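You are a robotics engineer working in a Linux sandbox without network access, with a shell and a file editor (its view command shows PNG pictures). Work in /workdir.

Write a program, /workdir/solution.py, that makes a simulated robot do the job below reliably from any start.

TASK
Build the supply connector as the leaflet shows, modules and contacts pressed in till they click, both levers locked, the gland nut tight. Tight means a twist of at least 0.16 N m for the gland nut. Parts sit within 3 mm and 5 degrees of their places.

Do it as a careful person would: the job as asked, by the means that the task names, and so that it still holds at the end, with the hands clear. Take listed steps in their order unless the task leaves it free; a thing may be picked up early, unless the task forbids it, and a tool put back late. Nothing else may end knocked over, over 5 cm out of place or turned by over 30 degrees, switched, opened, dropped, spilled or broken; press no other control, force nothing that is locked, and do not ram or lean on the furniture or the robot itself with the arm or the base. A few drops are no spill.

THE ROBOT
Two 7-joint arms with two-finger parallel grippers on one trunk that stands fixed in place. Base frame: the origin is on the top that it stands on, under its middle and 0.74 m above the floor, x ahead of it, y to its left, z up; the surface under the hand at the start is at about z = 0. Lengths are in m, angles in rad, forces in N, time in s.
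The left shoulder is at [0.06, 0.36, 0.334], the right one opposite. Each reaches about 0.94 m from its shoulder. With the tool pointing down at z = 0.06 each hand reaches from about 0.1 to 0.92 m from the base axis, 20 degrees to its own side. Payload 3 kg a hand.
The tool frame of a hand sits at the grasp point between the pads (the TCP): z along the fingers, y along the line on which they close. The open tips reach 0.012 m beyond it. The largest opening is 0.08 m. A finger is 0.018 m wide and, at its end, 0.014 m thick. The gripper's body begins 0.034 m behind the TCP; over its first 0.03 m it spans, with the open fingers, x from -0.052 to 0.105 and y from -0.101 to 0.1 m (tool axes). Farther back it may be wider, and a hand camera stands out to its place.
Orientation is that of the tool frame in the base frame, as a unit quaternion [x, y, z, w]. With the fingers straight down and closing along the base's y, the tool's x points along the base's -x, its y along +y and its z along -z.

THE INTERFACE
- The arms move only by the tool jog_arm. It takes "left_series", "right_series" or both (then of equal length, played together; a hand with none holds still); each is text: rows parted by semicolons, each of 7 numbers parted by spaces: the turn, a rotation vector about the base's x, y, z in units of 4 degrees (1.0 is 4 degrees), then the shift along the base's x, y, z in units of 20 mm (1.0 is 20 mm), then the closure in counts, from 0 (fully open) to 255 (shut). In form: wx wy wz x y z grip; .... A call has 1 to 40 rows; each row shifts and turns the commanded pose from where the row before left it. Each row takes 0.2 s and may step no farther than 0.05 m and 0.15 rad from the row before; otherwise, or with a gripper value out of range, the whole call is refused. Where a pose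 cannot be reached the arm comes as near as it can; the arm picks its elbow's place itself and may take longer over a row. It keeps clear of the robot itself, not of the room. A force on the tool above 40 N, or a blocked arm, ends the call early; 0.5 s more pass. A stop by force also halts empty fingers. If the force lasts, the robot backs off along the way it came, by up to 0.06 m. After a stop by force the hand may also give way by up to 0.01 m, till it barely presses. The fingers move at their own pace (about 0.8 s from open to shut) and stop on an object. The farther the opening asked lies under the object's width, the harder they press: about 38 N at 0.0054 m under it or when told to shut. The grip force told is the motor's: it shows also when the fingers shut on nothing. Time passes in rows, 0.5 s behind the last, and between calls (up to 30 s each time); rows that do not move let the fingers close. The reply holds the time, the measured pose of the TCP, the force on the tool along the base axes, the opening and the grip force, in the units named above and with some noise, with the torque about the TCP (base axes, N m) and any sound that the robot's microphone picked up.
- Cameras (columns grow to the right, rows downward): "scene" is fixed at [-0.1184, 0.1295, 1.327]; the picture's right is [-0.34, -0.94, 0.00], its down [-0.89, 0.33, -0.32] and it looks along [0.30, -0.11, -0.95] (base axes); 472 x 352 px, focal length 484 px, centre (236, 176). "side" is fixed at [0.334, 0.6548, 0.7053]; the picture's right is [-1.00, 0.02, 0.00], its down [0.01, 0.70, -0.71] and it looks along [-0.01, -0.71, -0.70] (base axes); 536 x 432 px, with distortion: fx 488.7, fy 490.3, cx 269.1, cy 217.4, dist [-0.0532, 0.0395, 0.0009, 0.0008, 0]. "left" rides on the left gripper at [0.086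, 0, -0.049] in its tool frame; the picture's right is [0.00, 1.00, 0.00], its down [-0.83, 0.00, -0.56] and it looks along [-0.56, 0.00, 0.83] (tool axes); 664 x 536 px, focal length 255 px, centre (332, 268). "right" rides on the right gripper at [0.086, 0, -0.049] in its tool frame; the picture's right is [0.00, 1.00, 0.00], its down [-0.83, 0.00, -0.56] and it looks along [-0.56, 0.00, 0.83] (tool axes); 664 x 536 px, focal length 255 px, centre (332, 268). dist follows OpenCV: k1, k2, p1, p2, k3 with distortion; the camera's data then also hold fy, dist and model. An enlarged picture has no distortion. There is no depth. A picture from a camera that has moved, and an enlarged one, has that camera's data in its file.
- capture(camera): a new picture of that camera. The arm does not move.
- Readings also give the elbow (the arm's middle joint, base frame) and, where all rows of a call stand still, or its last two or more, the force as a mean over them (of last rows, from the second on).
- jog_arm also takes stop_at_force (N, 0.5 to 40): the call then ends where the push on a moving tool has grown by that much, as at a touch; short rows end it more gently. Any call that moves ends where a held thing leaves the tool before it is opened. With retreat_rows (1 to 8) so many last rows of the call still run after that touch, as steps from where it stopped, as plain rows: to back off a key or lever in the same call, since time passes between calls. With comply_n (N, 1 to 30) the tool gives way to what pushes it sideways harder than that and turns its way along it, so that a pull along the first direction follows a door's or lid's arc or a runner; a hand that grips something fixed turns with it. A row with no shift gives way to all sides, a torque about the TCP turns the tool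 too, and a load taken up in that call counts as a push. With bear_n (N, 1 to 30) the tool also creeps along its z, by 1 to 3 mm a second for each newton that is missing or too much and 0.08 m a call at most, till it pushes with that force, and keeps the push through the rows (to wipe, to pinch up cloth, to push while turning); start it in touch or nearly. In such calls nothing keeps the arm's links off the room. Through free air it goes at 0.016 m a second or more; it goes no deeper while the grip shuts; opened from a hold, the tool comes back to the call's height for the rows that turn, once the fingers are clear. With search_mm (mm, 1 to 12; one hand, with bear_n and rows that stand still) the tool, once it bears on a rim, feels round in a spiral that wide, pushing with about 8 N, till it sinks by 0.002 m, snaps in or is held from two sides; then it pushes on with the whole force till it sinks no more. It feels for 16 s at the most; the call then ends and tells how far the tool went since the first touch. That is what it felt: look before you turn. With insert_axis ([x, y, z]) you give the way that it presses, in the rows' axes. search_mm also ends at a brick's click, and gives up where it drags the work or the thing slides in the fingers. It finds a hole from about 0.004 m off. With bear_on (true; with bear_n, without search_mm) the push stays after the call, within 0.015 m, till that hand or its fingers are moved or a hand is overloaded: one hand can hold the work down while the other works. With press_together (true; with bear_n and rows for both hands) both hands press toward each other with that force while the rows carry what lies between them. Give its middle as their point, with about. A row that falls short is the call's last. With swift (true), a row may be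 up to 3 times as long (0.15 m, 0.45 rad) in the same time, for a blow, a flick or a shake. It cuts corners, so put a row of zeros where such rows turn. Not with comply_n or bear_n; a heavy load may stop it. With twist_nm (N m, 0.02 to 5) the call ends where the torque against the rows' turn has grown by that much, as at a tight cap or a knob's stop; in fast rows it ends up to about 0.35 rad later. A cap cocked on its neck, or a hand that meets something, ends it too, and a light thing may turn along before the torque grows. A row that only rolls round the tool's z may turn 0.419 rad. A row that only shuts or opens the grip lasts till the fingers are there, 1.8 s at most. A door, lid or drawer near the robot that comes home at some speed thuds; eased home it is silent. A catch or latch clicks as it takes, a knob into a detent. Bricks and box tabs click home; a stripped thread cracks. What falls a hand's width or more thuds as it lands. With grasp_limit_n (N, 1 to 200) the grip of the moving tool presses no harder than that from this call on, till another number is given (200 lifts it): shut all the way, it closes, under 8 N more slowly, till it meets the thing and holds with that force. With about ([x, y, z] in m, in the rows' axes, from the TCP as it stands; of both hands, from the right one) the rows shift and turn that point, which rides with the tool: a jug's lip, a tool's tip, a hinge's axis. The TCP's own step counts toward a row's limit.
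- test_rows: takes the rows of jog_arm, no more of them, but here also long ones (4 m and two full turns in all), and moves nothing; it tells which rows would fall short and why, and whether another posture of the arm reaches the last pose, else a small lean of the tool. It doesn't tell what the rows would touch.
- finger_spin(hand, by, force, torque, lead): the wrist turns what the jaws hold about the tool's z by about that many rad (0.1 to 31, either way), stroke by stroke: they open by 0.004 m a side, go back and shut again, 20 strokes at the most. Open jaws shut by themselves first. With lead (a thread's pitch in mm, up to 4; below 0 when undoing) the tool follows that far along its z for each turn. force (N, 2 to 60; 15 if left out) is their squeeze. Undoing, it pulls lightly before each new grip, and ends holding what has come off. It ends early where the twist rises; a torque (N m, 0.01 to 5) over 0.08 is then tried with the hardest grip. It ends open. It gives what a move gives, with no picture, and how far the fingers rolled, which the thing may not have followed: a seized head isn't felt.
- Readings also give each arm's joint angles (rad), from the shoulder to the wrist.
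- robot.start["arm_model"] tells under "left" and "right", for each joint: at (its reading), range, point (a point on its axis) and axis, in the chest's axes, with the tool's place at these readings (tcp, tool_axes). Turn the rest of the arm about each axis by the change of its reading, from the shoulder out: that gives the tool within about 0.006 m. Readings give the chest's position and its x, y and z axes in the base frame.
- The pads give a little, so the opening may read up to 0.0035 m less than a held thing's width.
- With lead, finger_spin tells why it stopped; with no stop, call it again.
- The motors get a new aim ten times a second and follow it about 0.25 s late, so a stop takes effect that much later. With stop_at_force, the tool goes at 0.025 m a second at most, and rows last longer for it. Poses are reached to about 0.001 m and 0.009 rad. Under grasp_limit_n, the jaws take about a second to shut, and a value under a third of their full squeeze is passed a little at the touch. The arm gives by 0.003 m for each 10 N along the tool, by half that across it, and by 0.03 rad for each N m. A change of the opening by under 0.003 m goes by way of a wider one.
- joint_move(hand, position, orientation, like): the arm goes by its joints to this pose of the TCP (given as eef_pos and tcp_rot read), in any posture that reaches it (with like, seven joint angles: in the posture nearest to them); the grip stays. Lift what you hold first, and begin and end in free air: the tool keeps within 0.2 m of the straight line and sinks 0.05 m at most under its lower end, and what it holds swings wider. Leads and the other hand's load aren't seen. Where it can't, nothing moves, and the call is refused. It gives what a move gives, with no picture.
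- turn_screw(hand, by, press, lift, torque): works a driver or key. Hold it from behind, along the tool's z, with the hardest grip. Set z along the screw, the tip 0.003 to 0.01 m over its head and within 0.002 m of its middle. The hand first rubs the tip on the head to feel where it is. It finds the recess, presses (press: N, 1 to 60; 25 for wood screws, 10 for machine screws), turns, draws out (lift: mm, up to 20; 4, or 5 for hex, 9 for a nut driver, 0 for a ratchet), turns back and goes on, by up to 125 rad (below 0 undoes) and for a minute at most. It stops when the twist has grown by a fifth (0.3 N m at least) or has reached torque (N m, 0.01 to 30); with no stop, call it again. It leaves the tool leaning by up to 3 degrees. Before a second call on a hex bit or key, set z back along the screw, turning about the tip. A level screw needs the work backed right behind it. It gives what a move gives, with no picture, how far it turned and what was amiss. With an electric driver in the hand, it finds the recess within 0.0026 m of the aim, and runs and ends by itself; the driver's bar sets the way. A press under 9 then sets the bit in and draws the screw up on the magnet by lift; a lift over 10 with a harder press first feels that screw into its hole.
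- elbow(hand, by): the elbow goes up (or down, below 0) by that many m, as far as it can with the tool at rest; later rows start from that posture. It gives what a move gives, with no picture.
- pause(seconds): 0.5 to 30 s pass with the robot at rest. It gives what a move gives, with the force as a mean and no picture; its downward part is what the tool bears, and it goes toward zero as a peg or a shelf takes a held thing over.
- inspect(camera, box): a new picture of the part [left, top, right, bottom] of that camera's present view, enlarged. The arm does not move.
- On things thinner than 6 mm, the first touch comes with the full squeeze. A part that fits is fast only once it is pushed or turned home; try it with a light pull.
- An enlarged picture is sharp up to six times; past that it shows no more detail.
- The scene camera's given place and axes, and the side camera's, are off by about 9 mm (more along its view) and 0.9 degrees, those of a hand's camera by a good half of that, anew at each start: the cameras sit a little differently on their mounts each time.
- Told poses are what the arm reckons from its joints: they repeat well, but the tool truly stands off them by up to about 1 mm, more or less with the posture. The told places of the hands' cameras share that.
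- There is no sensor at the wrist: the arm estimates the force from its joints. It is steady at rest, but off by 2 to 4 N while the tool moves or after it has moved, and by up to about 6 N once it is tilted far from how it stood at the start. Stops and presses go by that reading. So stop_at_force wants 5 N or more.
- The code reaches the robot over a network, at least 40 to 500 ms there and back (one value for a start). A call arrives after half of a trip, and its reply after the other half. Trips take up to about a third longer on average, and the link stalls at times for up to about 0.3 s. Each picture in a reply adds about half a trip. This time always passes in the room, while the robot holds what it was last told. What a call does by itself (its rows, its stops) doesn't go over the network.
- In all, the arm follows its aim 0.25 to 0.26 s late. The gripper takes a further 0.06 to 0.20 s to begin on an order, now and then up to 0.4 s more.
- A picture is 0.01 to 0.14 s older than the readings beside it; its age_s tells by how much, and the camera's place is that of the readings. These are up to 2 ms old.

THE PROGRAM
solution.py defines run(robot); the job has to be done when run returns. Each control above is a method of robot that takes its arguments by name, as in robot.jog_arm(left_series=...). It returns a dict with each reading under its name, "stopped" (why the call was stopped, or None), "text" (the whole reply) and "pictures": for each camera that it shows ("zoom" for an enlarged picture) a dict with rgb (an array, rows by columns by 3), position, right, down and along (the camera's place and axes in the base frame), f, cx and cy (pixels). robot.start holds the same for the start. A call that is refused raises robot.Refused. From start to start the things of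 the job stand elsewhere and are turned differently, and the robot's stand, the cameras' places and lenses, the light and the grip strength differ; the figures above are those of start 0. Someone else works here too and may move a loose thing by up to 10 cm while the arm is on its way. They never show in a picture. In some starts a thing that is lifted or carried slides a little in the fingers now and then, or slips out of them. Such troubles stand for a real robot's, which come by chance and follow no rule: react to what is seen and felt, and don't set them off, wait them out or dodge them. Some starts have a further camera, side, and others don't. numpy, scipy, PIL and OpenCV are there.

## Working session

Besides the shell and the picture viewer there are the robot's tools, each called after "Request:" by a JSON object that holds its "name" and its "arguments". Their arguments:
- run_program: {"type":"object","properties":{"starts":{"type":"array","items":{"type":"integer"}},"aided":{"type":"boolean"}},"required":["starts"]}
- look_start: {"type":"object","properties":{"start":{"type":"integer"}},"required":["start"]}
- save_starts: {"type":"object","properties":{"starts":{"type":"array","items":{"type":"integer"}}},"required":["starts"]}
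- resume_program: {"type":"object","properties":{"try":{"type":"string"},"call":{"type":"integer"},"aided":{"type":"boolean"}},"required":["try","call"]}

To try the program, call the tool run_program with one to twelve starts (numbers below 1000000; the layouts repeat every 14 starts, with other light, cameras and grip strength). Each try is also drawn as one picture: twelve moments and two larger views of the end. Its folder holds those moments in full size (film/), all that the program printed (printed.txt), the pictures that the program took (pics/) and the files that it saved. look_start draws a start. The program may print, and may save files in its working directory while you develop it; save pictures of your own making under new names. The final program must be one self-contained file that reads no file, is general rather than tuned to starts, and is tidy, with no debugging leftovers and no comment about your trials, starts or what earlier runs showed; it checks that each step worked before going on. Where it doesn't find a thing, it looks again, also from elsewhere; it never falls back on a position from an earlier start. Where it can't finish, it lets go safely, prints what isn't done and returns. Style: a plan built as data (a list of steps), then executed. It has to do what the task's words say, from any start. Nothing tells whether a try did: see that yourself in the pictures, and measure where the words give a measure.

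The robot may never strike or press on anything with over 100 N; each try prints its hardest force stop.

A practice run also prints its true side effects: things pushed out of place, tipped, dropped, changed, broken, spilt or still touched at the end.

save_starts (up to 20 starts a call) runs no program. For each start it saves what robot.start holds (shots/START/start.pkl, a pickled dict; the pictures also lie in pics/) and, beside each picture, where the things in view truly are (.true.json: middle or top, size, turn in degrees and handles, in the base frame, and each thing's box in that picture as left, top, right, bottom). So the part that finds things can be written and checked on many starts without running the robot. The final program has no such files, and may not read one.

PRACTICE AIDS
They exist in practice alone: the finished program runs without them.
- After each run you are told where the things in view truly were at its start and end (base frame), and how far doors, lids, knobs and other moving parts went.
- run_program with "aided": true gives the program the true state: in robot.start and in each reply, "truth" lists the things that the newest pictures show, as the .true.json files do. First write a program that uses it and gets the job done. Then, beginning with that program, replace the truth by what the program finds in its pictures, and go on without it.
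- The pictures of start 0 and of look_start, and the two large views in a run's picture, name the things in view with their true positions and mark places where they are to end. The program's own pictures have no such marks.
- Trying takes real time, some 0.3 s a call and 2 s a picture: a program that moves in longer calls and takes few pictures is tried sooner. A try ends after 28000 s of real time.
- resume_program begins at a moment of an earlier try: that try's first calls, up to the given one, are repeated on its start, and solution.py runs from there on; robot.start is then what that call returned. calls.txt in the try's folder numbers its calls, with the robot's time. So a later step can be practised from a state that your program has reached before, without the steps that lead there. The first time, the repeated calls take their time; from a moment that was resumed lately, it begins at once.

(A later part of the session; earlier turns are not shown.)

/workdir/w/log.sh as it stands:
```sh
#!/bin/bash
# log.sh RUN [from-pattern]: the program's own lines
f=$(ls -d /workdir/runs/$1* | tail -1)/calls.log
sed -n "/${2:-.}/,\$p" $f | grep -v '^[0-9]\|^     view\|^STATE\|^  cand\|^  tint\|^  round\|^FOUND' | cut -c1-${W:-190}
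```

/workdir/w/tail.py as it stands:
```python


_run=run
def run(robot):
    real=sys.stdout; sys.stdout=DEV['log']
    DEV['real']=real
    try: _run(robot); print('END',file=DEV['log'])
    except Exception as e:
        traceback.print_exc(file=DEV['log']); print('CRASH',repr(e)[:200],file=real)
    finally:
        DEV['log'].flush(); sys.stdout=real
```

```bash
cd /workdir/w; W=170 ./log.sh 061_start86 | head -70; cat o1.txt
```

```text
===== the black module in the frame 0 step 8 cpu 0 rss 100
    examined 4 level [ 255.38 -160.8    22.51] yaw -0.14 tilt 90.00 0.37 askew [ 254.24 -162.61   24.13] yaw -0.01 tilt 87.87 0.38 231
    examined 4 level [240.54   0.98  21.6 ] yaw -179.80 tilt 90.00 0.40 askew [239.32   3.27  20.36] yaw -178.86 tilt 88.16 0.32 227
    examined 4 level [ 272.49 -160.5    22.66] yaw -179.84 tilt 90.00 0.41 askew [ 273.03 -160.42   21.98] yaw 179.58 tilt 88.39 0.38 283
    examined 4 level [292.41 125.44  39.66] yaw -59.58 tilt 180.00 0.85 askew [292.42 125.44  39.66] yaw -59.58 tilt 179.96 0.84 361
pick black module None
pick black module ('left', '[ 0.   -7.51  7.13] yaw -90.00 tilt 35.00', 46, np.float64(23.4), Nudge(skew=0.0, offset=0.0, leeway=0.0))
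loose black module [291.4  124.96  40.04] yaw -59.27 tilt 180.00 moved [-1.  -0.5  0.4] 0.93 42
gripped 29.4 [-0.0572  0.1995  0.5962]
held black module moved [-0.3 -0.2 -0.6] [ 0.1 -4.   0. ] 0.67 67
pick black module None
pick black module None
pick black module None
pick black module None
pick black module None
pick black module None
pick black module None
pick black module None
pick black module None
pick black module None
pick black module None
pick black module None
held black module moved [-0.1  0.   0.5] [ 0.1  2.5 -0. ] 0.72 66
    examined 4 level [461.54 279.89  35.58] yaw -120.07 tilt 180.00 0.80 askew [461.55 279.9   35.58] yaw -120.08 tilt 179.95 0.80 369
pick black module None
pick black module ('left', '[0.   8.53 8.25] yaw -90.00 tilt 60.00', 46, np.float64(18.3), Nudge(skew=0.0, offset=0.0, leeway=0.0))
loose black module [461.67 279.83  35.23] yaw -119.80 tilt 180.00 moved [-0.1  0.1 -0.4] 0.96 73
gripped 29.4 [ 0.3323 -0.3735  0.0213]
held black module moved [-5.4  0.4  2.8] [ 0.  -0.9 -0. ] 0.97 60
pick black module ('left', '[ 0.    7.97 29.47] yaw 90.00 tilt 135.00', 46, np.float64(7.3), Nudge(skew=0.0, offset=0.0, leeway=0.0))
pick black module ('left', '[ 0.   -8.18 34.25] yaw -90.00 tilt 130.00', 46, np.float64(8.7), Nudge(skew=0.0, offset=0.0, leeway=0.0))
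pick black module ('left', '[ 0.   -7.75 29.68] yaw -90.00 tilt 140.00', 46, np.float64(6.5), Nudge(skew=0.0, offset=0.0, leeway=0.0))
pick black module ('right', '[ 0.   -7.75 29.68] yaw -90.00 tilt 140.00', 46, np.float64(7.0), Nudge(skew=0.0, offset=0.0, leeway=0.0))
held black module moved [ 5.  -0.3 -4.3] [-0.  -0.6  0.1] 0.78 70
    examined 4 level [451.72 263.95   9.11] yaw -29.91 tilt 90.00 0.67 askew [451.72 263.93   9.16] yaw -29.87 tilt 90.14 0.67 426
pick black module ('left', '[ 0.    7.75 29.68] yaw 90.00 tilt 140.00', 46, np.float64(6.5), Nudge(skew=0.0, offset=0.0, leeway=0.0))
loose black module [469.72 295.68  10.07] yaw -29.79 tilt 90.00 moved [-0.2  0.1  1. ] 0.73 103
gripped 29.8 [-0.2707 -0.62   -0.0163]
held black module moved [-1.4 -0.   0. ] [0.2 0.  0.1] 0.77 68
held black module moved [-0.1 -0.1 -1.5] [  0.  -13.5   0.1] 0.68 97
host frame [255.28 -80.28  39.98] yaw -0.07 tilt 0.00 moved [ 0.3 -0.3 -0. ] 0.66 281
held black module moved [ 0.2  0.1 -0.1] [-0.2  0.  -0.3] 0.69 106
host frame [255.07 -80.26  39.76] yaw -0.07 tilt 0.00 moved [ 0.1 -0.3 -0.2] 0.64 281
in [ 0.2 -0.6 14. ] [-0.1  1.1 -0.3] lift 2.3
search [-2.   0.7 14.2] [0.4 1.2 0.2] 6, -1.7]
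right_torque: [0.19, -0.05, 0.45]
right_opening: 0.0
right_grasp_force: 29.1
right_joint angles: [0.007, -0.449, -0.003, 1.595, -0.005, 1.004, 0.002]
right_elbow: [-0.0021, -0.3612, 0.6551]
chest position: [0.0, 0.0001, 0.3339]
chest axes: [[1.0, 0.0, 0.0], [0.0, 1.0, 0.0], [0.0, 0.0, 1.0]]
held black module moved [-0.1  0.1  0. ] [-0.1  0.  -0.4] 0.70 107
host frame [254.66 -79.96  40.06] yaw 0.06 tilt 0.00 moved [-0.3  0.   0.1] 0.68 275
held black module moved [-0. -0. -0.] [-0.2  0.  -0.2] 0.70 106
host frame [254.8  -80.04  40.06] yaw 0.03 tilt 0.00 moved [-0.2 -0.   0.1] 0.67 278
in [ 0.1 -0.3 13.5] [ 0.  -0.4  0.1] lift 2.3
search [-1.4  1.2 13.6] [ 0.4  0.3 -0.3] 04, -0.47]
right_torque: [0.14, 0.0, 0.43]
right_opening: 0.0
right_grasp_force: 28.3
right_joint angles: [0.007, -0.449, -0.003, 1.595, -0.005, 1.004, 0.002]
right_elbow: [-0.0021, -0.3612, 0.6551]
chest position: [0.0, 0.0001, 0.3339]
chest axes: [[1.0, 0.0, 0.0], [0.0, 1.0, 0.0], [0.0, 0.0, 1.0]]

Trouble with the black module in the frame: the black module does not go in
pick black module ('left', '[ 0.   0.  30.5] yaw 90.00 tilt 180.00', 46, np.float64(1.4), Nudge(skew=0.0, offset=0.0, leeway=0.0))
pick black module ('left', '[ 0.   0.  30.5] yaw 90.00 tilt 180.00', 46, np.float64(1.2), Nudge(skew=0.0, offset=0.0, leeway=0.0))
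pick black module ('left', '[ 0.   0.  30.5] yaw 90.00 tilt 180.00', 46, np.float64(1.3), Nudge(skew=0.0, offset=0.0, leeway=0.0))
frame:down [405. -21.   9.] 153 RE[s0,0 l140/w38+16 z-2]->tilt90 OK l30/w38 36s
frame:down [414. 254.   9.] -95 RE[s0,0 l130/w38+16 z-2]->tilt90 OK l30/w38 23s
nut:down [395. 151.  13.] 120 RE[s0,0 l150/w34+16 z12]->tilt90 OK l40/w34 55s
nut:down [ 409. -359.   13.] 176 RE[s0,0 r150/w34+16 z12]->tilt90 OK r40/w34 74s
first_contact:down [170. -85.  16.] -149 RE[s-17,-12 r145/w8+40 z5]->tilt90 OK l40/w11 226s
first_contact:down [ 196. -364.   16.] 17 RE[s0,0 r120/w8+16 z5]->tilt90 OK l40/w11 24s
hood:down [ 439. -390.   40.] 65 RE[s0,0 l140/w55+16 z12]->tilt90 OK l30/w55 15s
hood:down [ 398. -353.   40.] 114 RE[s0,0 r120/w55+16 z12]->tilt90 OK l30/w55 11s
```

```bash
cd /workdir/w; grep -n "view\|held black\|^in \|Trouble\|loose" ../runs/061_start86/calls.log | cut -c1-120 | sed -n '/0.73 103/,$p' | head -40; cat t72.py | head -20
```

```text
272:loose black module [469.72 295.68  10.07] yaw -29.79 tilt 90.00 moved [-0.2  0.1  1. ] 0.73 103
279:     view 139
280:held black module moved [-1.4 -0.   0. ] [0.2 0.  0.1] 0.77 68
285:     view 140
286:held black module moved [-0.1 -0.1 -1.5] [  0.  -13.5   0.1] 0.68 97
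288:     view 141
292:     view 142
293:held black module moved [ 0.2  0.1 -0.1] [-0.2  0.  -0.3] 0.69 106
295:     view 143
300:in [ 0.2 -0.6 14. ] [-0.1  1.1 -0.3] lift 2.3
313:     view 144
314:held black module moved [-0.1  0.1  0. ] [-0.1  0.  -0.4] 0.70 107
316:     view 145
320:     view 146
321:held black module moved [-0. -0. -0.] [-0.2  0.  -0.2] 0.70 106
323:     view 147
328:in [ 0.1 -0.3 13.5] [ 0.  -0.4  0.1] lift 2.3
341:Trouble with the black module in the frame: the black module does not go in
349:     view 148
350:held black module moved [-0.2  0.   0.1] [0.2 0.  0.4] 0.72 106
363:     view 149
364:loose black module [465.24 279.03   0.21] yaw 89.88 tilt 0.00 moved [ 5.2 -1.   0.2] 0.67 119
366:Trouble with the black module in the frame: the black module has shifted
374:     view 150
375:loose black module [465.24 279.3   -0.05] yaw -90.15 tilt 0.00 moved [ 0.   0.3 -0.3] 0.67 119
382:     view 151
383:held black module moved [ 0.1 -0.2 -0.2] [-0.1 -0.1 -0.2] 0.76 121
387:     view 152
388:held black module moved [ 0.1 -0.  -0. ] [ 0.2 -0.   0.1] 0.72 121
390:     view 153
396:     view 154
397:held black module moved [ 0.3  0.  -0.1] [-0.1  0.1 -0.2] 0.69 104
399:     view 155
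406:in [ 0.3 -0.4  4.2] [ 1.1  1.3 -0.7] lift 0.0
from dbg import *
import sys
r=sys.argv[1]; ims=[]
for n in map(int,sys.argv[2:]):
    v=load(r,n); name,p,R=v.d['load']; th=v.things[name]
    others=sum((t.solids() for k,t in v.things.items() if k!=name),Solids())
    ims.append(label(overlay(v,[(th.shape,v.tool*Pose(p,R))],others),'%d %s'%(n,(p*1e3).round(1))))
grid(ims,4,.6)
```

```bash
cd /workdir; wc -l src/*.py; ls w | head -150; cat w/build.sh; ls -d */ | tail -20
```

```text
   161 src/a_head.py
   143 src/b_kin.py
   185 src/c_parts.py
   215 src/d_sight.py
   139 src/e_paths.py
   289 src/f_cell.py
   236 src/g_find.py
   129 src/g_hunt.py
   368 src/g_survey.py
   252 src/h_grasps.py
   505 src/i_skills.py
   107 src/z_plan.py
  2729 total
a.txt
any.py
b.txt
ba.py
build.sh
c.py
calib.pkl
cmp.py
col.py
dbg.py
dev.py
dl.sh
drop.py
e.py
e1.py
e2.py
e3.py
e4.py
e5.py
e6.py
e7.py
e8.py
e9.py
ed.py
he0.pkl
k0.py
layouts.pkl
lib.py
lib0.py
log.sh
m0.png
m12.png
m4.png
m8.png
meas.py
mklay.py
mkr.py
mock.py
mont.py
mounts.pkl
o1.txt
o2.txt
p1.py
p2.py
pfit.py
r.py
st.png
stitch.py
t1.py
t10.py
t11.py
t12.py
t13.py
t14.py
t15.py
t16.py
t17.py
t18.py
t19.py
t2.py
t20.py
t21.py
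t22.py
t23.py
t24.py
t25.py
t26.py
t27.py
t28.py
t29.py
t3.py
t30.py
t31.out
t31.py
t32.py
t33.py
t34.py
t35.py
t36.py
t37.py
t38.py
t39.py
t4.py
t40.py
t41.py
t42.py
t43.py
t44.py
t45.py
t46.py
t47.py
t48.py
t49.py
t5.py
t50.py
t51.py
t52.py
t53.py
t54.py
t6.py
t60.py
t61.py
t62.py
t63.py
t64.py
t7.py
t70.py
t71.py
t72.py
t73.py
t74.py
t75.py
t8.py
t80.py
t81.py
t82.py
t83.py
t84.py
t85.py
t86.py
t87.py
t88.py
t9.py
tail.py
truth.py
v.png
x1.py
#!/bin/bash
# build.sh            -> w/lib.py
# build.sh final      -> solution.py without hooks
# build.sh dev [file] -> solution.py with hooks (and a driver)
cd /workdir; cat src/[a-z]_*.py > w/lib.py
if [ "$1" = final ]; then grep -v '^ *DEBUG(' w/lib.py > solution.py; fi
if [ "$1" = dev ]; then cat w/lib.py w/dev.py $2 w/tail.py > solution.py; fi
cat >> w/lib.py <<'F'

DEBUG=print
def show(P): return '%s yaw %.2f tilt %.2f'%(np.round(P.p*1e3,2),np.arctan2(P.R[1,0],P.R[0,0])/DEG,np.arccos(np.clip(P.R[2,2],-1,1))/DEG)
F
pics/
runs/
shots/
src/
start0/
w/
```

```bash
cd /workdir; cat src/i_skills.py src/z_plan.py
```

```text
# ---------------------------------------------------------------- handling

@dataclass
class Fitting:
    """How a kind of part goes in. Heights count from its seat, in mm."""
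    clear: float        # where it is free of everything
    mouth: float        # where it first meets its guide
    guided: float       # where it may be let go at the latest
    force: float        # how hard it is pressed home, in N
    pads: tuple         # for each press with the fingertips, the places (mm) where they may bear
    clicks: bool = False
    straddle: float = 0.0   # how far the fingers are open for that
    probes: tuple = (0,)    # where it is tried, along the camera's line of sight, before the hand feels round


FITTINGS = {
    "frame": Fitting(40, 9, 3, 8, ([(0, 41, 16.4)], [(0, -41, 16.4)])),
    "module": Fitting(52, 15, 7, 22, ([(0, 0, 36), (0, 3, 36), (0, -3, 36)],), True),
    "contact": Fitting(45, 16, 7, 25, ([(0, 0, 34), (3, 0, 34), (-3, 0, 34)],), True,
                       probes=(0, 2.2, -2.2, 4.4, -4.4, 0)),
    "gasket": Fitting(80, 13, 7, 8, tuple([(0, side * y, 6) for y in (45, 35, 25)] for side in (1, -1)), straddle=0.049),
    "hood": Fitting(75, 7, 0, 10, ([(0, 45, 66)], [(0, -45, 66)])),
    "plug": Fitting(40, 14, 5, 8, ([(0, 0, 24)],)),
    "nut": Fitting(45, 8, 2, 5, ([(0, 0, 26)],)),
}
DOWN = [0.0, 0.0, -1.0]
SOFT_GRIP, FULL_GRIP = 2, 200      # N


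def box_round(thing, margin, pose=None):
    """Corners of a box that holds a thing with a margin."""
    points = (pose or thing.pose)(thing.shape.skin)
    return (points[:, None] + margin * np.r_[np.eye(3), -np.eye(3)]).reshape(-1, 3)


def convincing(cell, thing, fit):
    """Whether enough of a thing's edges show; a contact mirrors its surroundings and shows fewer."""
    return fit.share > (0.3 if thing.kind == "contact" else 0.4) - 0.03 * min(cell.tries, 4) and fit.amount > 8


def look_in_hand(cell, hand):
    """Measures how the held part sits in the fingers."""
    thing, held = cell.loads[hand]
    if thing.gives:
        thing.squash = min((cell.opening(hand) + 1.2 * MM) / thing.width, 1)
    view = cell.look(hand, box_round(thing, 12 * MM, cell.tool(hand) * held))
    tool, others = cell.tool(hand), cell.solids()

    def fitted(shift, angle, pitch):
        start = (tool * held).turned(tool.R[:, 1] * angle * DEG, tool(Z * PAD_MIDDLE)).shifted(shift * MM)
        ways = freedom(tool.R.T * np.array([[5], [1], [5]]) * MM, [tool.R[:, 1] * pitch * DEG])
        fit = fit_shape([view], thing.shape, start, ways, others, guesses=2)
        ways = freedom(np.eye(3) * 0.7 * MM, tool.R.T * np.array([[0.7], [min(pitch, 0.7)], [0.7]]) * DEG)
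        return fit_shape([view], thing.shape, fit.pose, ways, others, guesses=0)

    # A contact's pitch is hard to tell from its distance, so it is taken to be as it was unless that clearly fits worse.
    pitch, lengthwise = (0.2, (tool * held).R[:, 2]) if thing.kind == "contact" else (7, tool.R[:, 0])
    fit = fitted(0 * Z, 0, pitch)
    shift, angle = fit.pose.gap(tool * held)
    for slides in ([(lengthwise * along, 0, pitch) for along in (-8, 8)],
                   [(-Z * drop, swing, 7) for drop in (0, 9) for swing in (-26, -13, 0, 13, 26)]):
        if fit.share < (0.35 if shift < 2 * MM and angle < 4 * DEG else 0.5):
            slid = max((fitted(*slide) for slide in slides), key=Fit.evidence)
            fit = slid if slid.evidence() > 1.5 * fit.evidence() + 5 else fit
    now = tool.inv() * fit.pose
    if thing.gives and not shows_both_ends(held):
        now = now * Pose(-Y * (held.inv() * now).p[1])
    DEBUG("held", thing.name, "moved", ((now(thing.shape.middle) - held(thing.shape.middle)) * 1e3).round(1), (turn_of(now.R @ held.R.T) / DEG).round(1), "%.2f %d" % (fit.share, fit.amount))
    if not convincing(cell, thing, fit):
        raise Trouble(f"the {thing.name} does not sit in the fingers as it should")
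    cell.loads[hand] = thing, now


def look_at_host(cell, hand, host):
    """Where a fitted thing stands as a camera sees it from where it is."""
    view = cell.look(hand, box_round(host, 3 * MM))
    return host_in(cell, hand, view, host)


def host_in(cell, hand, view, host):
    """Where a fitted thing stands in a view, going also by the parts that have clicked into it."""
    guests = [thing for thing in cell.things.values() if thing.latched_in == host.name]
    poses = [host.pose.inv() * guest.pose for guest in guests]
    shape = Shape(sum((guest.shape.solids.placed(pose) for guest, pose in zip(guests, poses)), host.shape.solids),
                  np.concatenate([host.shape.edges, *(pose(guest.shape.edges) for guest, pose in zip(guests, poses))]),
                  host.shape.barrels)
    others = cell.solids([host, *guests])
    if cell.loads[hand]:
        others += cell.loads[hand][0].shape.solids.placed(cell.tool(hand) * cell.loads[hand][1])
    ways = freedom([X * 3 * MM, Y * 3.5 * MM, Z * 0.7 * MM], [Z * DEG])
    fit = fit_shape([view], shape, host.pose, ways, others, guesses=3)
    DEBUG("host", host.name, show(fit.pose), "moved", ((fit.pose.p - host.pose.p) * 1e3).round(1), "%.2f %d" % (fit.share, fit.amount))
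    return fit.pose if fit.share > 0.3 and fit.amount > 25 else host.pose


def rise(cell, hand, height=HOVER):
    """Straight up from where the hand is, as far as the arm reaches."""
    cell.jog(hand, [cell.aims[hand].shifted(Z * height)], 0.07, rest=1)


def lift_out(cell, hand, height):
    """Lifts the part just gripped and looks how it sits; close to an arm's column it moves away from that first."""
    thing, start = cell.loads[hand][0], cell.aims[hand]
    offsets = np.concatenate([thing.pose(thing.shape.skin) - column.p for column, *_ in COLUMNS.items]) * [1, 1, 0]
    nearest = min(offsets, key=np.linalg.norm)
    away = unit(nearest) * max(0.1 - np.linalg.norm(nearest), 0)
    detour = [start.shifted(away + Z * 12 * MM)] * bool(away.any())
    cell.jog(hand, [*detour, start.shifted(away + Z * height)], 0.07, rest=1)
    try:
        look_in_hand(cell, hand)
    except Trouble:
        if thing.gives:
            cell.jog(hand, [*detour, start.shifted(Z * MM)], 0.025, stop_at_force=8)
            let_go(cell, hand)
            cell.lose(thing, "swung in the fingers and was put back")
        raise


def let_go(cell, hand):
    thing, held = cell.loads[hand]
    thing.pose, thing.squash, cell.loads[hand] = cell.tool(hand) * held, 1.0, None
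    cell.aims[hand] = cell.tool(hand)
    cell.set_fingers(hand, max(cell.opening(hand), thing.width) + LETTING_GO, grasp_limit_n=FULL_GRIP)
    rise(cell, hand)


def take(cell, thing, pick, lift=HOVER):
    """Looks at a part from above it, grips it and lifts it."""
    hand, thing.pose, thing.width = pick.hand, pick.pose, pick.grasp.width
    cell.take_turn(hand)
    cell.set_fingers(hand, pick.opening, grasp_limit_n=FULL_GRIP)
    cell.go(hand, pick.postures)
    view = cell.look(hand, box_round(thing, 14 * MM))
    ways = freedom(np.diag([6, 6, 1.5]) * MM, [Z * min(10 * DEG, 6 * MM / thing.shape.radius)])
    fit = fit_shape([view], thing.shape, thing.pose, ways, cell.solids([thing]), guesses=3)
    DEBUG("loose", thing.name, show(fit.pose), "moved", ((fit.pose.p - thing.pose.p) * 1e3).round(1), "%.2f %d" % (fit.share, fit.amount))
    if convincing(cell, thing, fit):
        thing.pose = fit.pose if thing.shape.symmetry or fit.pose.R[2, 2] < 0.99 else Pose(fit.pose.p, thing.pose.R)
    elif not thing.jammed:
        cell.lose(thing, "is not where it was")
    if np.linalg.norm(thing.middle - pick.pose(thing.shape.middle)) > 5 * MM:
        raise Trouble(f"the {thing.name} has shifted")
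    grip = pick.nudge.tool(thing.pose * pick.grasp.tool)
    cell.settle(hand, backed(grip, 0.7 * HOVER), within=0.6 * MM)
    if cell.jog(hand, [grip], 0.025, rest=2, stop_at_force=8) and cell.tool(hand).gap(grip)[0] > 2.5 * MM:
        rise(cell, hand)
        cell.lose(thing, "was in the way of the fingers")
    width = cell.grip(hand, SOFT_GRIP if thing.gives else FULL_GRIP)
    DEBUG("gripped", round(width * 1e3, 1), (cell.tool(hand).p - grip.p) * 1e3)
    if not (0.3 * thing.width if thing.gives else max(thing.width - 4.5 * MM, 1.2 * MM)) < width < thing.width + 2.5 * MM:
        cell.set_fingers(hand, pick.opening, grasp_limit_n=FULL_GRIP)
        rise(cell, hand)
        cell.lose(thing, "was not between the fingers")
    cell.loads[hand], thing.jammed = (thing, cell.tool(hand).inv() * grip * pick.grasp.tool.inv()), False
    cell.grasps_used.append(pick.grasp.cost)
    lift_out(cell, hand, lift)


def deliver(cell, hand, goals):
    """Brings the held part above the handiest of some goals; tells which."""
    number, q = plan_delivery(cell, hand, goals)
    if number is None:
        raise Trouble(f"the {cell.loads[hand][0].name} cannot be brought there as it is held")
    if goals.approach:
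        cell.go(hand, q)
    return number


def stepping_stones(cell, hand):
    """Goals on open bench for the held part; if some are found from which it can go to its seat, the best of them."""
    thing = cell.loads[hand][0]
    goals, found = free_spots(cell, thing), []
    left = replace(goals, surcharges=goals.surcharges.copy())
    for _ in range(12 * bool(thing.seat)):
        number, _ = plan_delivery(cell, hand, left)
        if number is None or len(found) == 4:
            break
        goal = goals.poses[number]
        thing.pose = goal.shifted(-Z * thing.shape.solids.placed(goal).lowest())
        onward = plan_pick(cell, thing, seat_goals(thing, thing.seat))
        if onward:
            found.append((onward.cost + 0.5 * goals.surcharges[number], number))
        shifts, angles = np.transpose([pose.gap(goal) for pose in goals.poses])
        left.surcharges += (shifts < 0.06) * np.where(angles < 0.6, 1000, 0.5)
    return Goals([goals.poses[min(found)[1]]], np.zeros(1), goals.approach) if found else goals


def put_down(cell, hand):
    """Sets the held part down on open bench."""
    thing = cell.loads[hand][0]
    goals = stepping_stones(cell, hand)
    goal = goals.poses[deliver(cell, hand, goals)]
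    try:
        look_in_hand(cell, hand)
    except Trouble:
        print(f"Putting the {thing.name} down by feel.")
    home = goal * cell.loads[hand][1].inv()
    cell.jog(hand, [home.shifted(Z * 0.02)], 0.06)
    cell.jog(hand, [home.shifted(-Z * MM)], 0.012, stop_at_force=6)
    let_go(cell, hand)
    thing.pose = goal.shifted(-Z * thing.shape.solids.placed(goal).lowest())


def regrip(cell, thing):
    """Moves a part that cannot go straight to its seat onto open bench, turning it upright as far as may be."""
    goals = free_spots(cell, thing)
    for nudge in NUDGES:
        pick = plan_pick(cell, thing, goals, nudge, np.inf)
        if pick:
            take(cell, thing, pick)
            put_down(cell, pick.hand)
            return look_closely(cell, thing)
    cell.lose(thing, "cannot be gripped where it seems to lie")


# ----------------------------------------------------------------- fitting

def encircles(thing, seat):
    """Whether a part is the gasket and lies round the modules, where it must not be swung about."""
    offset = seat.inv() * thing.pose
    return thing.kind == "gasket" and np.hypot(*offset.p[:2]) < 0.02 and offset.p[2] < 0.05 and abs(offset.R[1, 1]) > 0.95


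def seat_goals(thing, seat):
    fitting, there = FITTINGS[thing.kind], encircles(thing, seat)
    lifts = np.unique(np.linspace(0, fitting.guided, 4)) * MM
    poses = [twin.shifted(Z * lift) for twin in ([seat] if there else twins(thing, seat)) for lift in lifts]
    return Goals(poses, np.resize(lifts, len(poses)) / (4 * MM), 0.0 if there else fitting.clear * MM)


def line_up(cell, hand, host, seat, height):
    """Brings the held part to a height above its seat, by sight; returns the tool's pose for the seat itself."""
    for round_ in range(4):
        look_in_hand(cell, hand)
        home = look_at_host(cell, hand, host) * seat * cell.loads[hand][1].inv()
        miss = np.linalg.norm((home.p - cell.tool(hand).p)[:2])
        cell.settle(hand, home.shifted(Z * (height + 8 * MM * (round_ == 0))), 0.06)
        if round_ and miss < 1.5 * MM:
            break
    return home


def insert(cell, hand, host, seat, lift):
    """Lowers the held part into its guide, down to a lift above its seat, and presses it home if that is none.

    Returns by how much the hand felt it too high; a soft part tells nothing.
    """
    thing = cell.loads[hand][0]
    fitting = FITTINGS[thing.kind]
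    for _ in range(2):
        if thing.kind == "gasket":
            line_up(cell, hand, host, seat, 0.04)
        home = line_up(cell, hand, host, seat, (fitting.mouth + 4) * MM)

        def height():
            return cell.tool(hand).p[2] - home.p[2]

        depth = lift + 1.5 * MM if thing.kind == "gasket" else lift or -2 * MM
        inside = max(lift + 2.5 * MM, 0.5 * fitting.mouth * MM)
        for number, aside in enumerate(fitting.probes):
            aim = home.shifted(np.cross(home.R[:, 1], Z) * aside * MM)
            if number:
                rise(cell, hand, (fitting.mouth + 4) * MM - height())
                cell.settle(hand, aim.shifted(Z * (fitting.mouth + 4) * MM))
            cell.jog(hand, [aim.shifted(Z * depth)], 0.01, rest=2, stop_at_force=10 if fitting.force > 5 else 6)
            DEBUG("in", ((cell.tool(hand).p - home.p) * 1e3).round(1), cell.force(hand), "lift", lift * 1e3)
            if height() < inside:
                break
        else:
            cell.jog(hand, [], rest=4, bear_n=min(fitting.force, 12), search_mm=4, insert_axis=DOWN)
            DEBUG("search", ((cell.tool(hand).p - home.p) * 1e3).round(1), cell.force(hand), cell.now["text"][-300:])
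        if height() < inside:
            break
        rise(cell, hand, (fitting.mouth + 14) * MM - height())
    else:
        raise Trouble(f"the {thing.name} does not go in")
    if not lift and thing.kind not in ("gasket", "nut"):
        push_home(cell, hand, home, fitting)
    return np.inf if thing.kind == "gasket" else height()


def push_home(cell, hand, home, fitting):
    """Pushes straight down with the force for a fitting, and once more harder if that has to click and doesn't."""
    for force in (fitting.force, fitting.force + 7):
        cell.jog(hand, [cell.aims[hand].shifted(Z * (home.p[2] - cell.aims[hand].p[2] - force * 0.5 * MM))], 0.009,
                 rest=2, stop_at_force=force)
        DEBUG("push", force, ((cell.tool(hand).p - home.p) * 1e3).round(1), cell.force(hand), cell.clicks)
        if cell.clicks or not fitting.clicks:
            return


def excess_height(cell, hand, thing, host, seat):
    """Looks by how much a part stands above its seat."""
    view = cell.look(hand, box_round(thing, 16 * MM))
    home, others, fits = host_in(cell, hand, view, host) * seat, cell.solids([thing]), []
    for height in np.arange(0, FITTINGS[thing.kind].mouth + 1, 5) * MM:
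        ways = freedom([X * 0.8 * MM, Y * 0.8 * MM, Z * 4 * MM], [Z * DEG])
        fits.append(fit_shape([view], thing.shape, home.shifted(Z * height), ways, others))
    fit = max(fits, key=lambda fit: fit.share - 8 * abs(fit.pose.p[2] - home.p[2]))
    DEBUG("seated", thing.name, show(fit.pose), ((fit.pose.p - home.p) * 1e3).round(1), "%.2f %d" % (fit.share, fit.amount), "clicks", cell.clicks)
    if fit.share < 0.25:
        cell.lose(thing, "is not in its seat")
    return fit.pose.p[2] - home.p[2]


def reach(cell, tools, costs, opening, without, approach=HOVER):
    """Brings the handier hand above the best of some tool poses; returns the hand and the pose's number."""
    options = []
    for hand in HANDS:
        space = cell.space(hand, without, other_at_rest=True)
        slack = space.tool_slack(np.array([tool.p for tool in tools]), np.array([tool.R for tool in tools]), opening)
        costs_here = np.where(slack > 0, costs + MM / (np.abs(slack) + MM), np.inf)
        options.append((*handiest(cell, space, tools, costs_here, approach), hand))
    _, number, q, hand = min(options, key=lambda option: option[0])
    if number is None:
        raise Trouble("no hand can get there")
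    cell.take_turn(hand)
    cell.set_fingers(hand, opening, grasp_limit_n=FULL_GRIP)
    cell.go(hand, q)
    return hand, number


def press(cell, thing, host, seat):
    """Presses a part home with the fingertips; returns the hand and by how much each press found it too high."""
    fitting, heights = FITTINGS[thing.kind], []
    for spots in fitting.pads:
        yaws = np.array([90, 270] if fitting.straddle else [90, 270, 0, 180]) * DEG
        tips = [seat * Pose(np.array(spot) * MM + Z * FINGER_TIP, pointing_down(yaw)) for spot in spots for yaw in yaws]
        costs = np.repeat(np.arange(len(spots)), len(yaws))
        hand, number = reach(cell, [host.pose * tip.shifted(Z * MM) for tip in tips], costs, fitting.straddle, [thing])
        home = look_at_host(cell, hand, host) * tips[number]
        cell.settle(hand, home.shifted(Z * (fitting.mouth + 5) * MM))
        push_home(cell, hand, home, fitting)
        heights.append(cell.tool(hand).p[2] - home.p[2])
        DEBUG("pressed", np.round(heights[-1] * 1e3, 1), cell.force(hand), cell.clicks)
        rise(cell, hand)
    return hand, np.array(heights)


def in_guide(thing, seat):
    """Whether a part stands in the mouth of its seat."""
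    for twin in twins(thing, thing.pose):
        offset = seat.inv() * twin
        if (np.hypot(*offset.p[:2]) < 3 * MM and offset.p[2] < (FITTINGS[thing.kind].mouth - 2) * MM
                and seat.gap(twin)[1] < 12 * DEG):
            return True
    return False


def put_in(cell, thing, host, seat):
    """Takes a loose part to its seat and lets it go there; returns the hand and by how much it felt too high."""
    thing.seat = host.pose * seat
    goals = seat_goals(thing, thing.seat)
    for _ in range(3):
        pick = plan_pick(cell, thing, goals)
        if pick or not goals.approach:
            break
        regrip(cell, thing)
    if not pick:
        raise Trouble(f"no grip takes the {thing.name} to its seat")
    take(cell, thing, pick, HOVER if goals.approach else 0.02)
    goal = host.pose.inv() * goals.poses[deliver(cell, pick.hand, goals)]
    cell.clicks, lift = 0, round(goal.p[2] - seat.p[2], 4)
    felt = insert(cell, pick.hand, host, goal.shifted(-Z * lift), lift)
    let_go(cell, pick.hand)
    return pick.hand, felt


def is_home(cell, hand, thing, host, seat, felt):
    """Whether a part that felt too high by so much is home: by its click, or else by sight."""
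    if FITTINGS[thing.kind].clicks:
        return felt < 3 * MM if cell.clicks else felt < 1.2 * MM and cell.tries > 1
    leeway = 0.25 * MM * cell.tries
    return felt < 2 * MM + leeway and excess_height(cell, hand, thing, host, seat) < 3 * MM + 2 * leeway


def fit_part(cell, name, host_name, seat):
    """Puts a part into its seat on a host, presses it home and checks that it is."""
    if name not in cell.things:
        search(cell, cell.last_seen)
    if name not in cell.things:
        raise Trouble(f"the {name} is nowhere to be seen")
    thing, host = cell.things[name], cell.things[host_name]
    fitting, hand, felt = FITTINGS[thing.kind], None, np.inf
    if thing.jammed or not in_guide(thing, host.pose * seat):
        hand, felt = put_in(cell, thing, host, seat)
    thing.pose = host.pose * seat
    if not is_home(cell, hand, thing, host, seat, felt):
        hand, heights = press(cell, thing, host, seat)
        if heights.min() < -0.4 * MM * max(fitting.force, 8):
            cell.lose(thing, "is not in its seat")
        if heights.max() > 5 * MM:
            thing.pose, thing.jammed = thing.pose.shifted(Z * heights.mean()), True
            look_closely(cell, thing)
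        if thing.jammed or not is_home(cell, hand, thing, host, seat, heights.max()):
            raise Trouble(f"the {name} does not go home")
    thing.fitted, thing.latched_in = True, host_name * fitting.clicks


# ------------------------------------------------------- levers and the nut

def lever_path(base, name, R, angles):
    """Tool poses that keep the pads on a lever's roller at some angles; a hand that isn't level stays further back."""
    depth = PAD_MIDDLE + 0.025 * abs(R[2, 1])
    return [Pose((base * lever_pose(name, angle)).p - R[:, 2] * depth, R) for angle in angles]


def reach_lever(cell, lever, start):
    """Brings an open hand before a lever that is raised by an angle; returns the hand and its axes.

    Close to the foot of an arm the hand has to tip sideways.
    """
    outward, options = cell.housing.R @ rot(Z, LEVERS[lever.name]) @ Y, []
    for hand, lean, side, tip in product(HANDS, np.radians([25, 15, 35, 45, 55]), (1, -1), np.radians([0, 6, -6])):
        along, closing = -Z * np.cos(lean) - outward * np.sin(lean), side * np.cross(outward, Z)
        R = np.c_[np.cross(closing, along), closing, along] @ rot(X, tip)
        path = lever_path(cell.housing, lever.name, R, np.linspace(LEVER_TRAVEL, start, 5))
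        path = [backed(path[0], 0.04), *path, backed(path[-1])]
        space = cell.space(hand, [lever], other_at_rest=True)
        slack = space.tool_slack(np.array([tool.p for tool in path]), R, WIDEST, 5 * MM * bool(tip)).min()
        q, cost = cell.ranked(hand, *space.postures_along(path), REST_POSTURE) if slack > 0 else ((), ())
        if len(q):
            cost = 0.5 * cost[0] + 3 * abs(lean - 25 * DEG) + 30 * abs(tip) + 3 * MM / (slack + MM)
            options.append((cost, len(options), hand, R, q))
    if not options:
        raise Trouble(f"no hand can get at the {lever.name}")
    _, _, hand, R, q = sorted(options)[cell.tries // 2 % len(options)]
    DEBUG("lever", hand, R[:, 2], R[:, 1], [round(option[0], 1) for option in sorted(options)])
    cell.take_turn(hand)
    cell.set_fingers(hand, WIDEST, grasp_limit_n=FULL_GRIP)
    cell.go(hand, q)
    return hand, R


def grips_lever(cell, hand):
    return abs(cell.set_fingers(hand, 0) - LEVER_WIDTH) < 5 * MM


def lock_lever(cell, name):
    """Takes a lever by the ends of its roller, swings it up to its stop and feels that it stays there."""
    lever, start = cell.things[name], (0, 1, 0, 0.5)[cell.tries % 4] * LEVER_TRAVEL
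    hand, R = reach_lever(cell, lever, start)
    base = look_at_host(cell, hand, cell.things["housing"])
    angles = np.arange(start, LEVER_TRAVEL + 9 * DEG, 4 * DEG)
    path, locked = lever_path(base, name, R, angles), False
    cell.settle(hand, backed(path[0], 0.035))
    cell.jog(hand, [path[0]], 0.025, rest=2, stop_at_force=8)
    if cell.tool(hand).gap(path[0])[0] < 4 * MM and grips_lever(cell, hand):
        unloaded = cell.force(hand)
        stopped = (cell.jog(hand, path[:-4], 0.025, stop_at_force=30)
                   or cell.jog(hand, path[-4:], 0.008, rest=2, stop_at_force=20))
        angle = angles[np.argmin([cell.tool(hand).gap(tool)[0] for tool in path])]
        at_stop = stopped or np.linalg.norm(cell.force(hand) - unloaded) > 10
        DEBUG("swung", ((cell.tool(hand).p - path[-3].p) * 1e3).round(1), cell.force(hand), cell.opening(hand), angle / DEG, at_stop)
        lever.pose, cell.aims[hand] = cell.housing * lever_pose(name, min(angle, LEVER_TRAVEL)), cell.tool(hand)
        cell.set_fingers(hand, WIDEST)
        locked = at_stop and angle > LEVER_TRAVEL - 6 * DEG and grips_lever(cell, hand)
    cell.set_fingers(hand, WIDEST)
    cell.jog(hand, [backed(cell.tool(hand), 0.04)], 0.06, rest=2)
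    if not locked:
        raise Trouble(f"the {name} is not locked")


def nut_in(cell, hand, nut, hood):
    """Looks how the nut sits on the hood's thread."""
    view = cell.look(hand, box_round(nut, 0.03))
    base = host_in(cell, hand, view, hood)
    start = base * hood.pose.inv() * nut.pose
    ways = freedom([X * MM, Y * MM, Z * 5 * MM], [Z * 12 * DEG])
    fit = max((fit_shape([view], nut.shape, start * Pose(R=rot(Z, yaw * DEG)), ways, cell.solids([nut]), guesses=2)
               for yaw in (0, 20, -20)), key=lambda fit: fit.share)
    DEBUG("nut", show(base.inv() * fit.pose), "%.2f" % fit.share)
    if fit.share < 0.3:
        cell.lose(nut, "is not on the thread")
    return fit.pose, (base.inv() * fit.pose).p[2]


def tighten_nut(cell, seat, home, twist):
    """Screws the nut down from its seat on the thread to its home height, until it takes a twist."""
    if "nut" not in cell.things or not cell.things["nut"].fitted:
        fit_part(cell, "nut", "hood", seat)
    nut, hood = cell.things["nut"], cell.things["hood"]
    grip = Pose(Z * (11.5 * MM + PAD_MIDDLE), pointing_down(90 * DEG))
    tools = [twin * grip for twin in twins(nut, nut.pose)]
    hand, number = reach(cell, tools, np.zeros(len(tools)), 0.052, [nut])
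    pose, _ = nut_in(cell, hand, nut, hood)
    tool = min((twin * grip for twin in twins(nut, pose)), key=lambda tool: tool.gap(tools[number])[1])
    cell.settle(hand, tool.shifted(Z * 0.03))
    if cell.jog(hand, [tool], 0.025, rest=2, stop_at_force=8) and cell.tool(hand).gap(tool)[0] > 3 * MM:
        raise Trouble("the fingers do not get round the nut")
    tight = 0
    for _ in range(5):
        reply = cell.ask("finger_spin", hand=hand, by=3.0 if tight else 20.0, force=15, torque=twist, lead=1.5)
        DEBUG("spun", ((cell.tool(hand).p - tool.p) * 1e3).round(1), cell.joints(hand)[6], reply["text"][-400:])
        tight = tight + 1 if "rose to the torque" in reply["text"] else 0
        if tight == 2:
            break
    cell.aims[hand], cell.openings[hand] = cell.tool(hand), max(cell.opening(hand), 0.05)
    rise(cell, hand)
    _, height = nut_in(cell, hand, nut, hood)
    nut.pose = hood.pose * Pose(Z * np.clip(height, home, seat.p[2]))
    if tight < 2 or height > home + 2.2 * MM:
        raise Trouble("the nut is not tight")


# ---------------------------------------------------------------- the plan

@dataclass
class Step:
    title: str
    action: object
    arguments: tuple = ()
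    tries: int = 7


def raise_hands(cell):
    for hand in HANDS:
        rise(cell, hand, max(0.36 - cell.tool(hand).p[2], 0))


def survey(cell):
    search(cell)
    if missing(cell):
        print("Not seen so far:", ", ".join(missing(cell)))


NUT_SEAT = Pose(Z * 72.4 * MM)
PLAN = [
    Step("raising the hands", raise_hands),
    Step("finding the housing", find_housing, tries=2),
    *[Step(f"calibrating the {hand} camera", calibrate, (hand,), 5) for hand in HANDS],
    Step("finding the parts", survey, tries=2),
    Step("the frame in the housing", fit_part, ("frame", "housing", Pose(Z * 40 * MM))),
    *[Step(f"the {name} in the frame", fit_part, (name, "frame", Pose([0, (2.5 - k) * POCKET_PITCH, 3 * MM])))
      for k, name in enumerate(MODULES)],
    *[Step(f"the {name} in the black module", fit_part, (name, "black module", Pose([side * HOLE_OFFSET, 0, 20 * MM])))
      for name, side in zip(SORTS["contact"].names, (1, -1))],
    Step("the gasket on the housing", fit_part, ("gasket", "housing", Pose(Z * 36 * MM))),
    Step("the hood on the housing", fit_part, ("hood", "housing", Pose(Z * 42 * MM))),
    *[Step(f"locking the {name}", lock_lever, (name,), 6) for name in LEVERS],
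    Step("the plug in the hood", fit_part, ("plug", "hood", Pose(Z * 66 * MM))),
    Step("the nut on the hood", fit_part, ("nut", "hood", NUT_SEAT)),
    Step("tightening the nut", tighten_nut, (NUT_SEAT, 68 * MM, 0.3), 4),
]


def recover(cell):
    """After a failed try: lifts the hands clear and puts down what they hold."""
    for hand in HANDS:
        if cell.loads[hand] and cell.loads[hand][0].gives and cell.opening(hand) > 0.054:
            set_down_blindly(cell, hand)    # round the modules the gasket springs back, and slips if it is drawn off
        for _ in range(3):
            try:
                if cell.tool(hand).p[2] < 0.19:
                    rise(cell, hand, min(0.19 - cell.tool(hand).p[2], 0.05))
                if cell.loads[hand]:
                    put_down(cell, hand)
                break
            except (Trouble, cell.robot.Refused) as trouble:
                print(f"While clearing the {hand} hand: {trouble}")
        if cell.loads[hand]:
            set_down_blindly(cell, hand)


def set_down_blindly(cell, hand):
    """Lowers the held part until it touches whatever is under it, and lets it go."""
    thing = cell.loads[hand][0]
    try:
        cell.jog(hand, [cell.tool(hand).shifted(-Z * cell.tool(hand).p[2])], 0.025, stop_at_force=6)
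        let_go(cell, hand)
        cell.lose(thing, "was set down out of place")
    except Lost as lost:
        print(lost)


def carry_out(cell, step):
    cell.grasps_used = []
    for cell.tries in range(step.tries):
        cell.failed_grasps = list(cell.grasps_used)
        DEBUG("=====", step.title, cell.tries, checkpoint(cell, step))
        try:
            step.action(cell, *step.arguments)
            return True
        except (Trouble, cell.robot.Refused, ValueError, LookupError) as trouble:
            DEBUG("" if isinstance(trouble, (Trouble, cell.robot.Refused)) else "BUG " + traceback.format_exc())
            print(f"Trouble with {step.title}: {trouble}")
            recover(cell)
    return False


def withdraw(cell):
    for hand in HANDS:
        try:
            cell.rest(hand)
        except Trouble as trouble:
            print(f"The {hand} arm stays where it is: {trouble}")


def execute(cell, plan):
    for number, step in enumerate(plan):
        if not carry_out(cell, step):
            print("Not done:", "; ".join(left.title for left in plan[number:]))
            break
    else:
        print("The connector is built.")
    withdraw(cell)


def run(robot):
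    execute(Cell(robot), PLAN)
```

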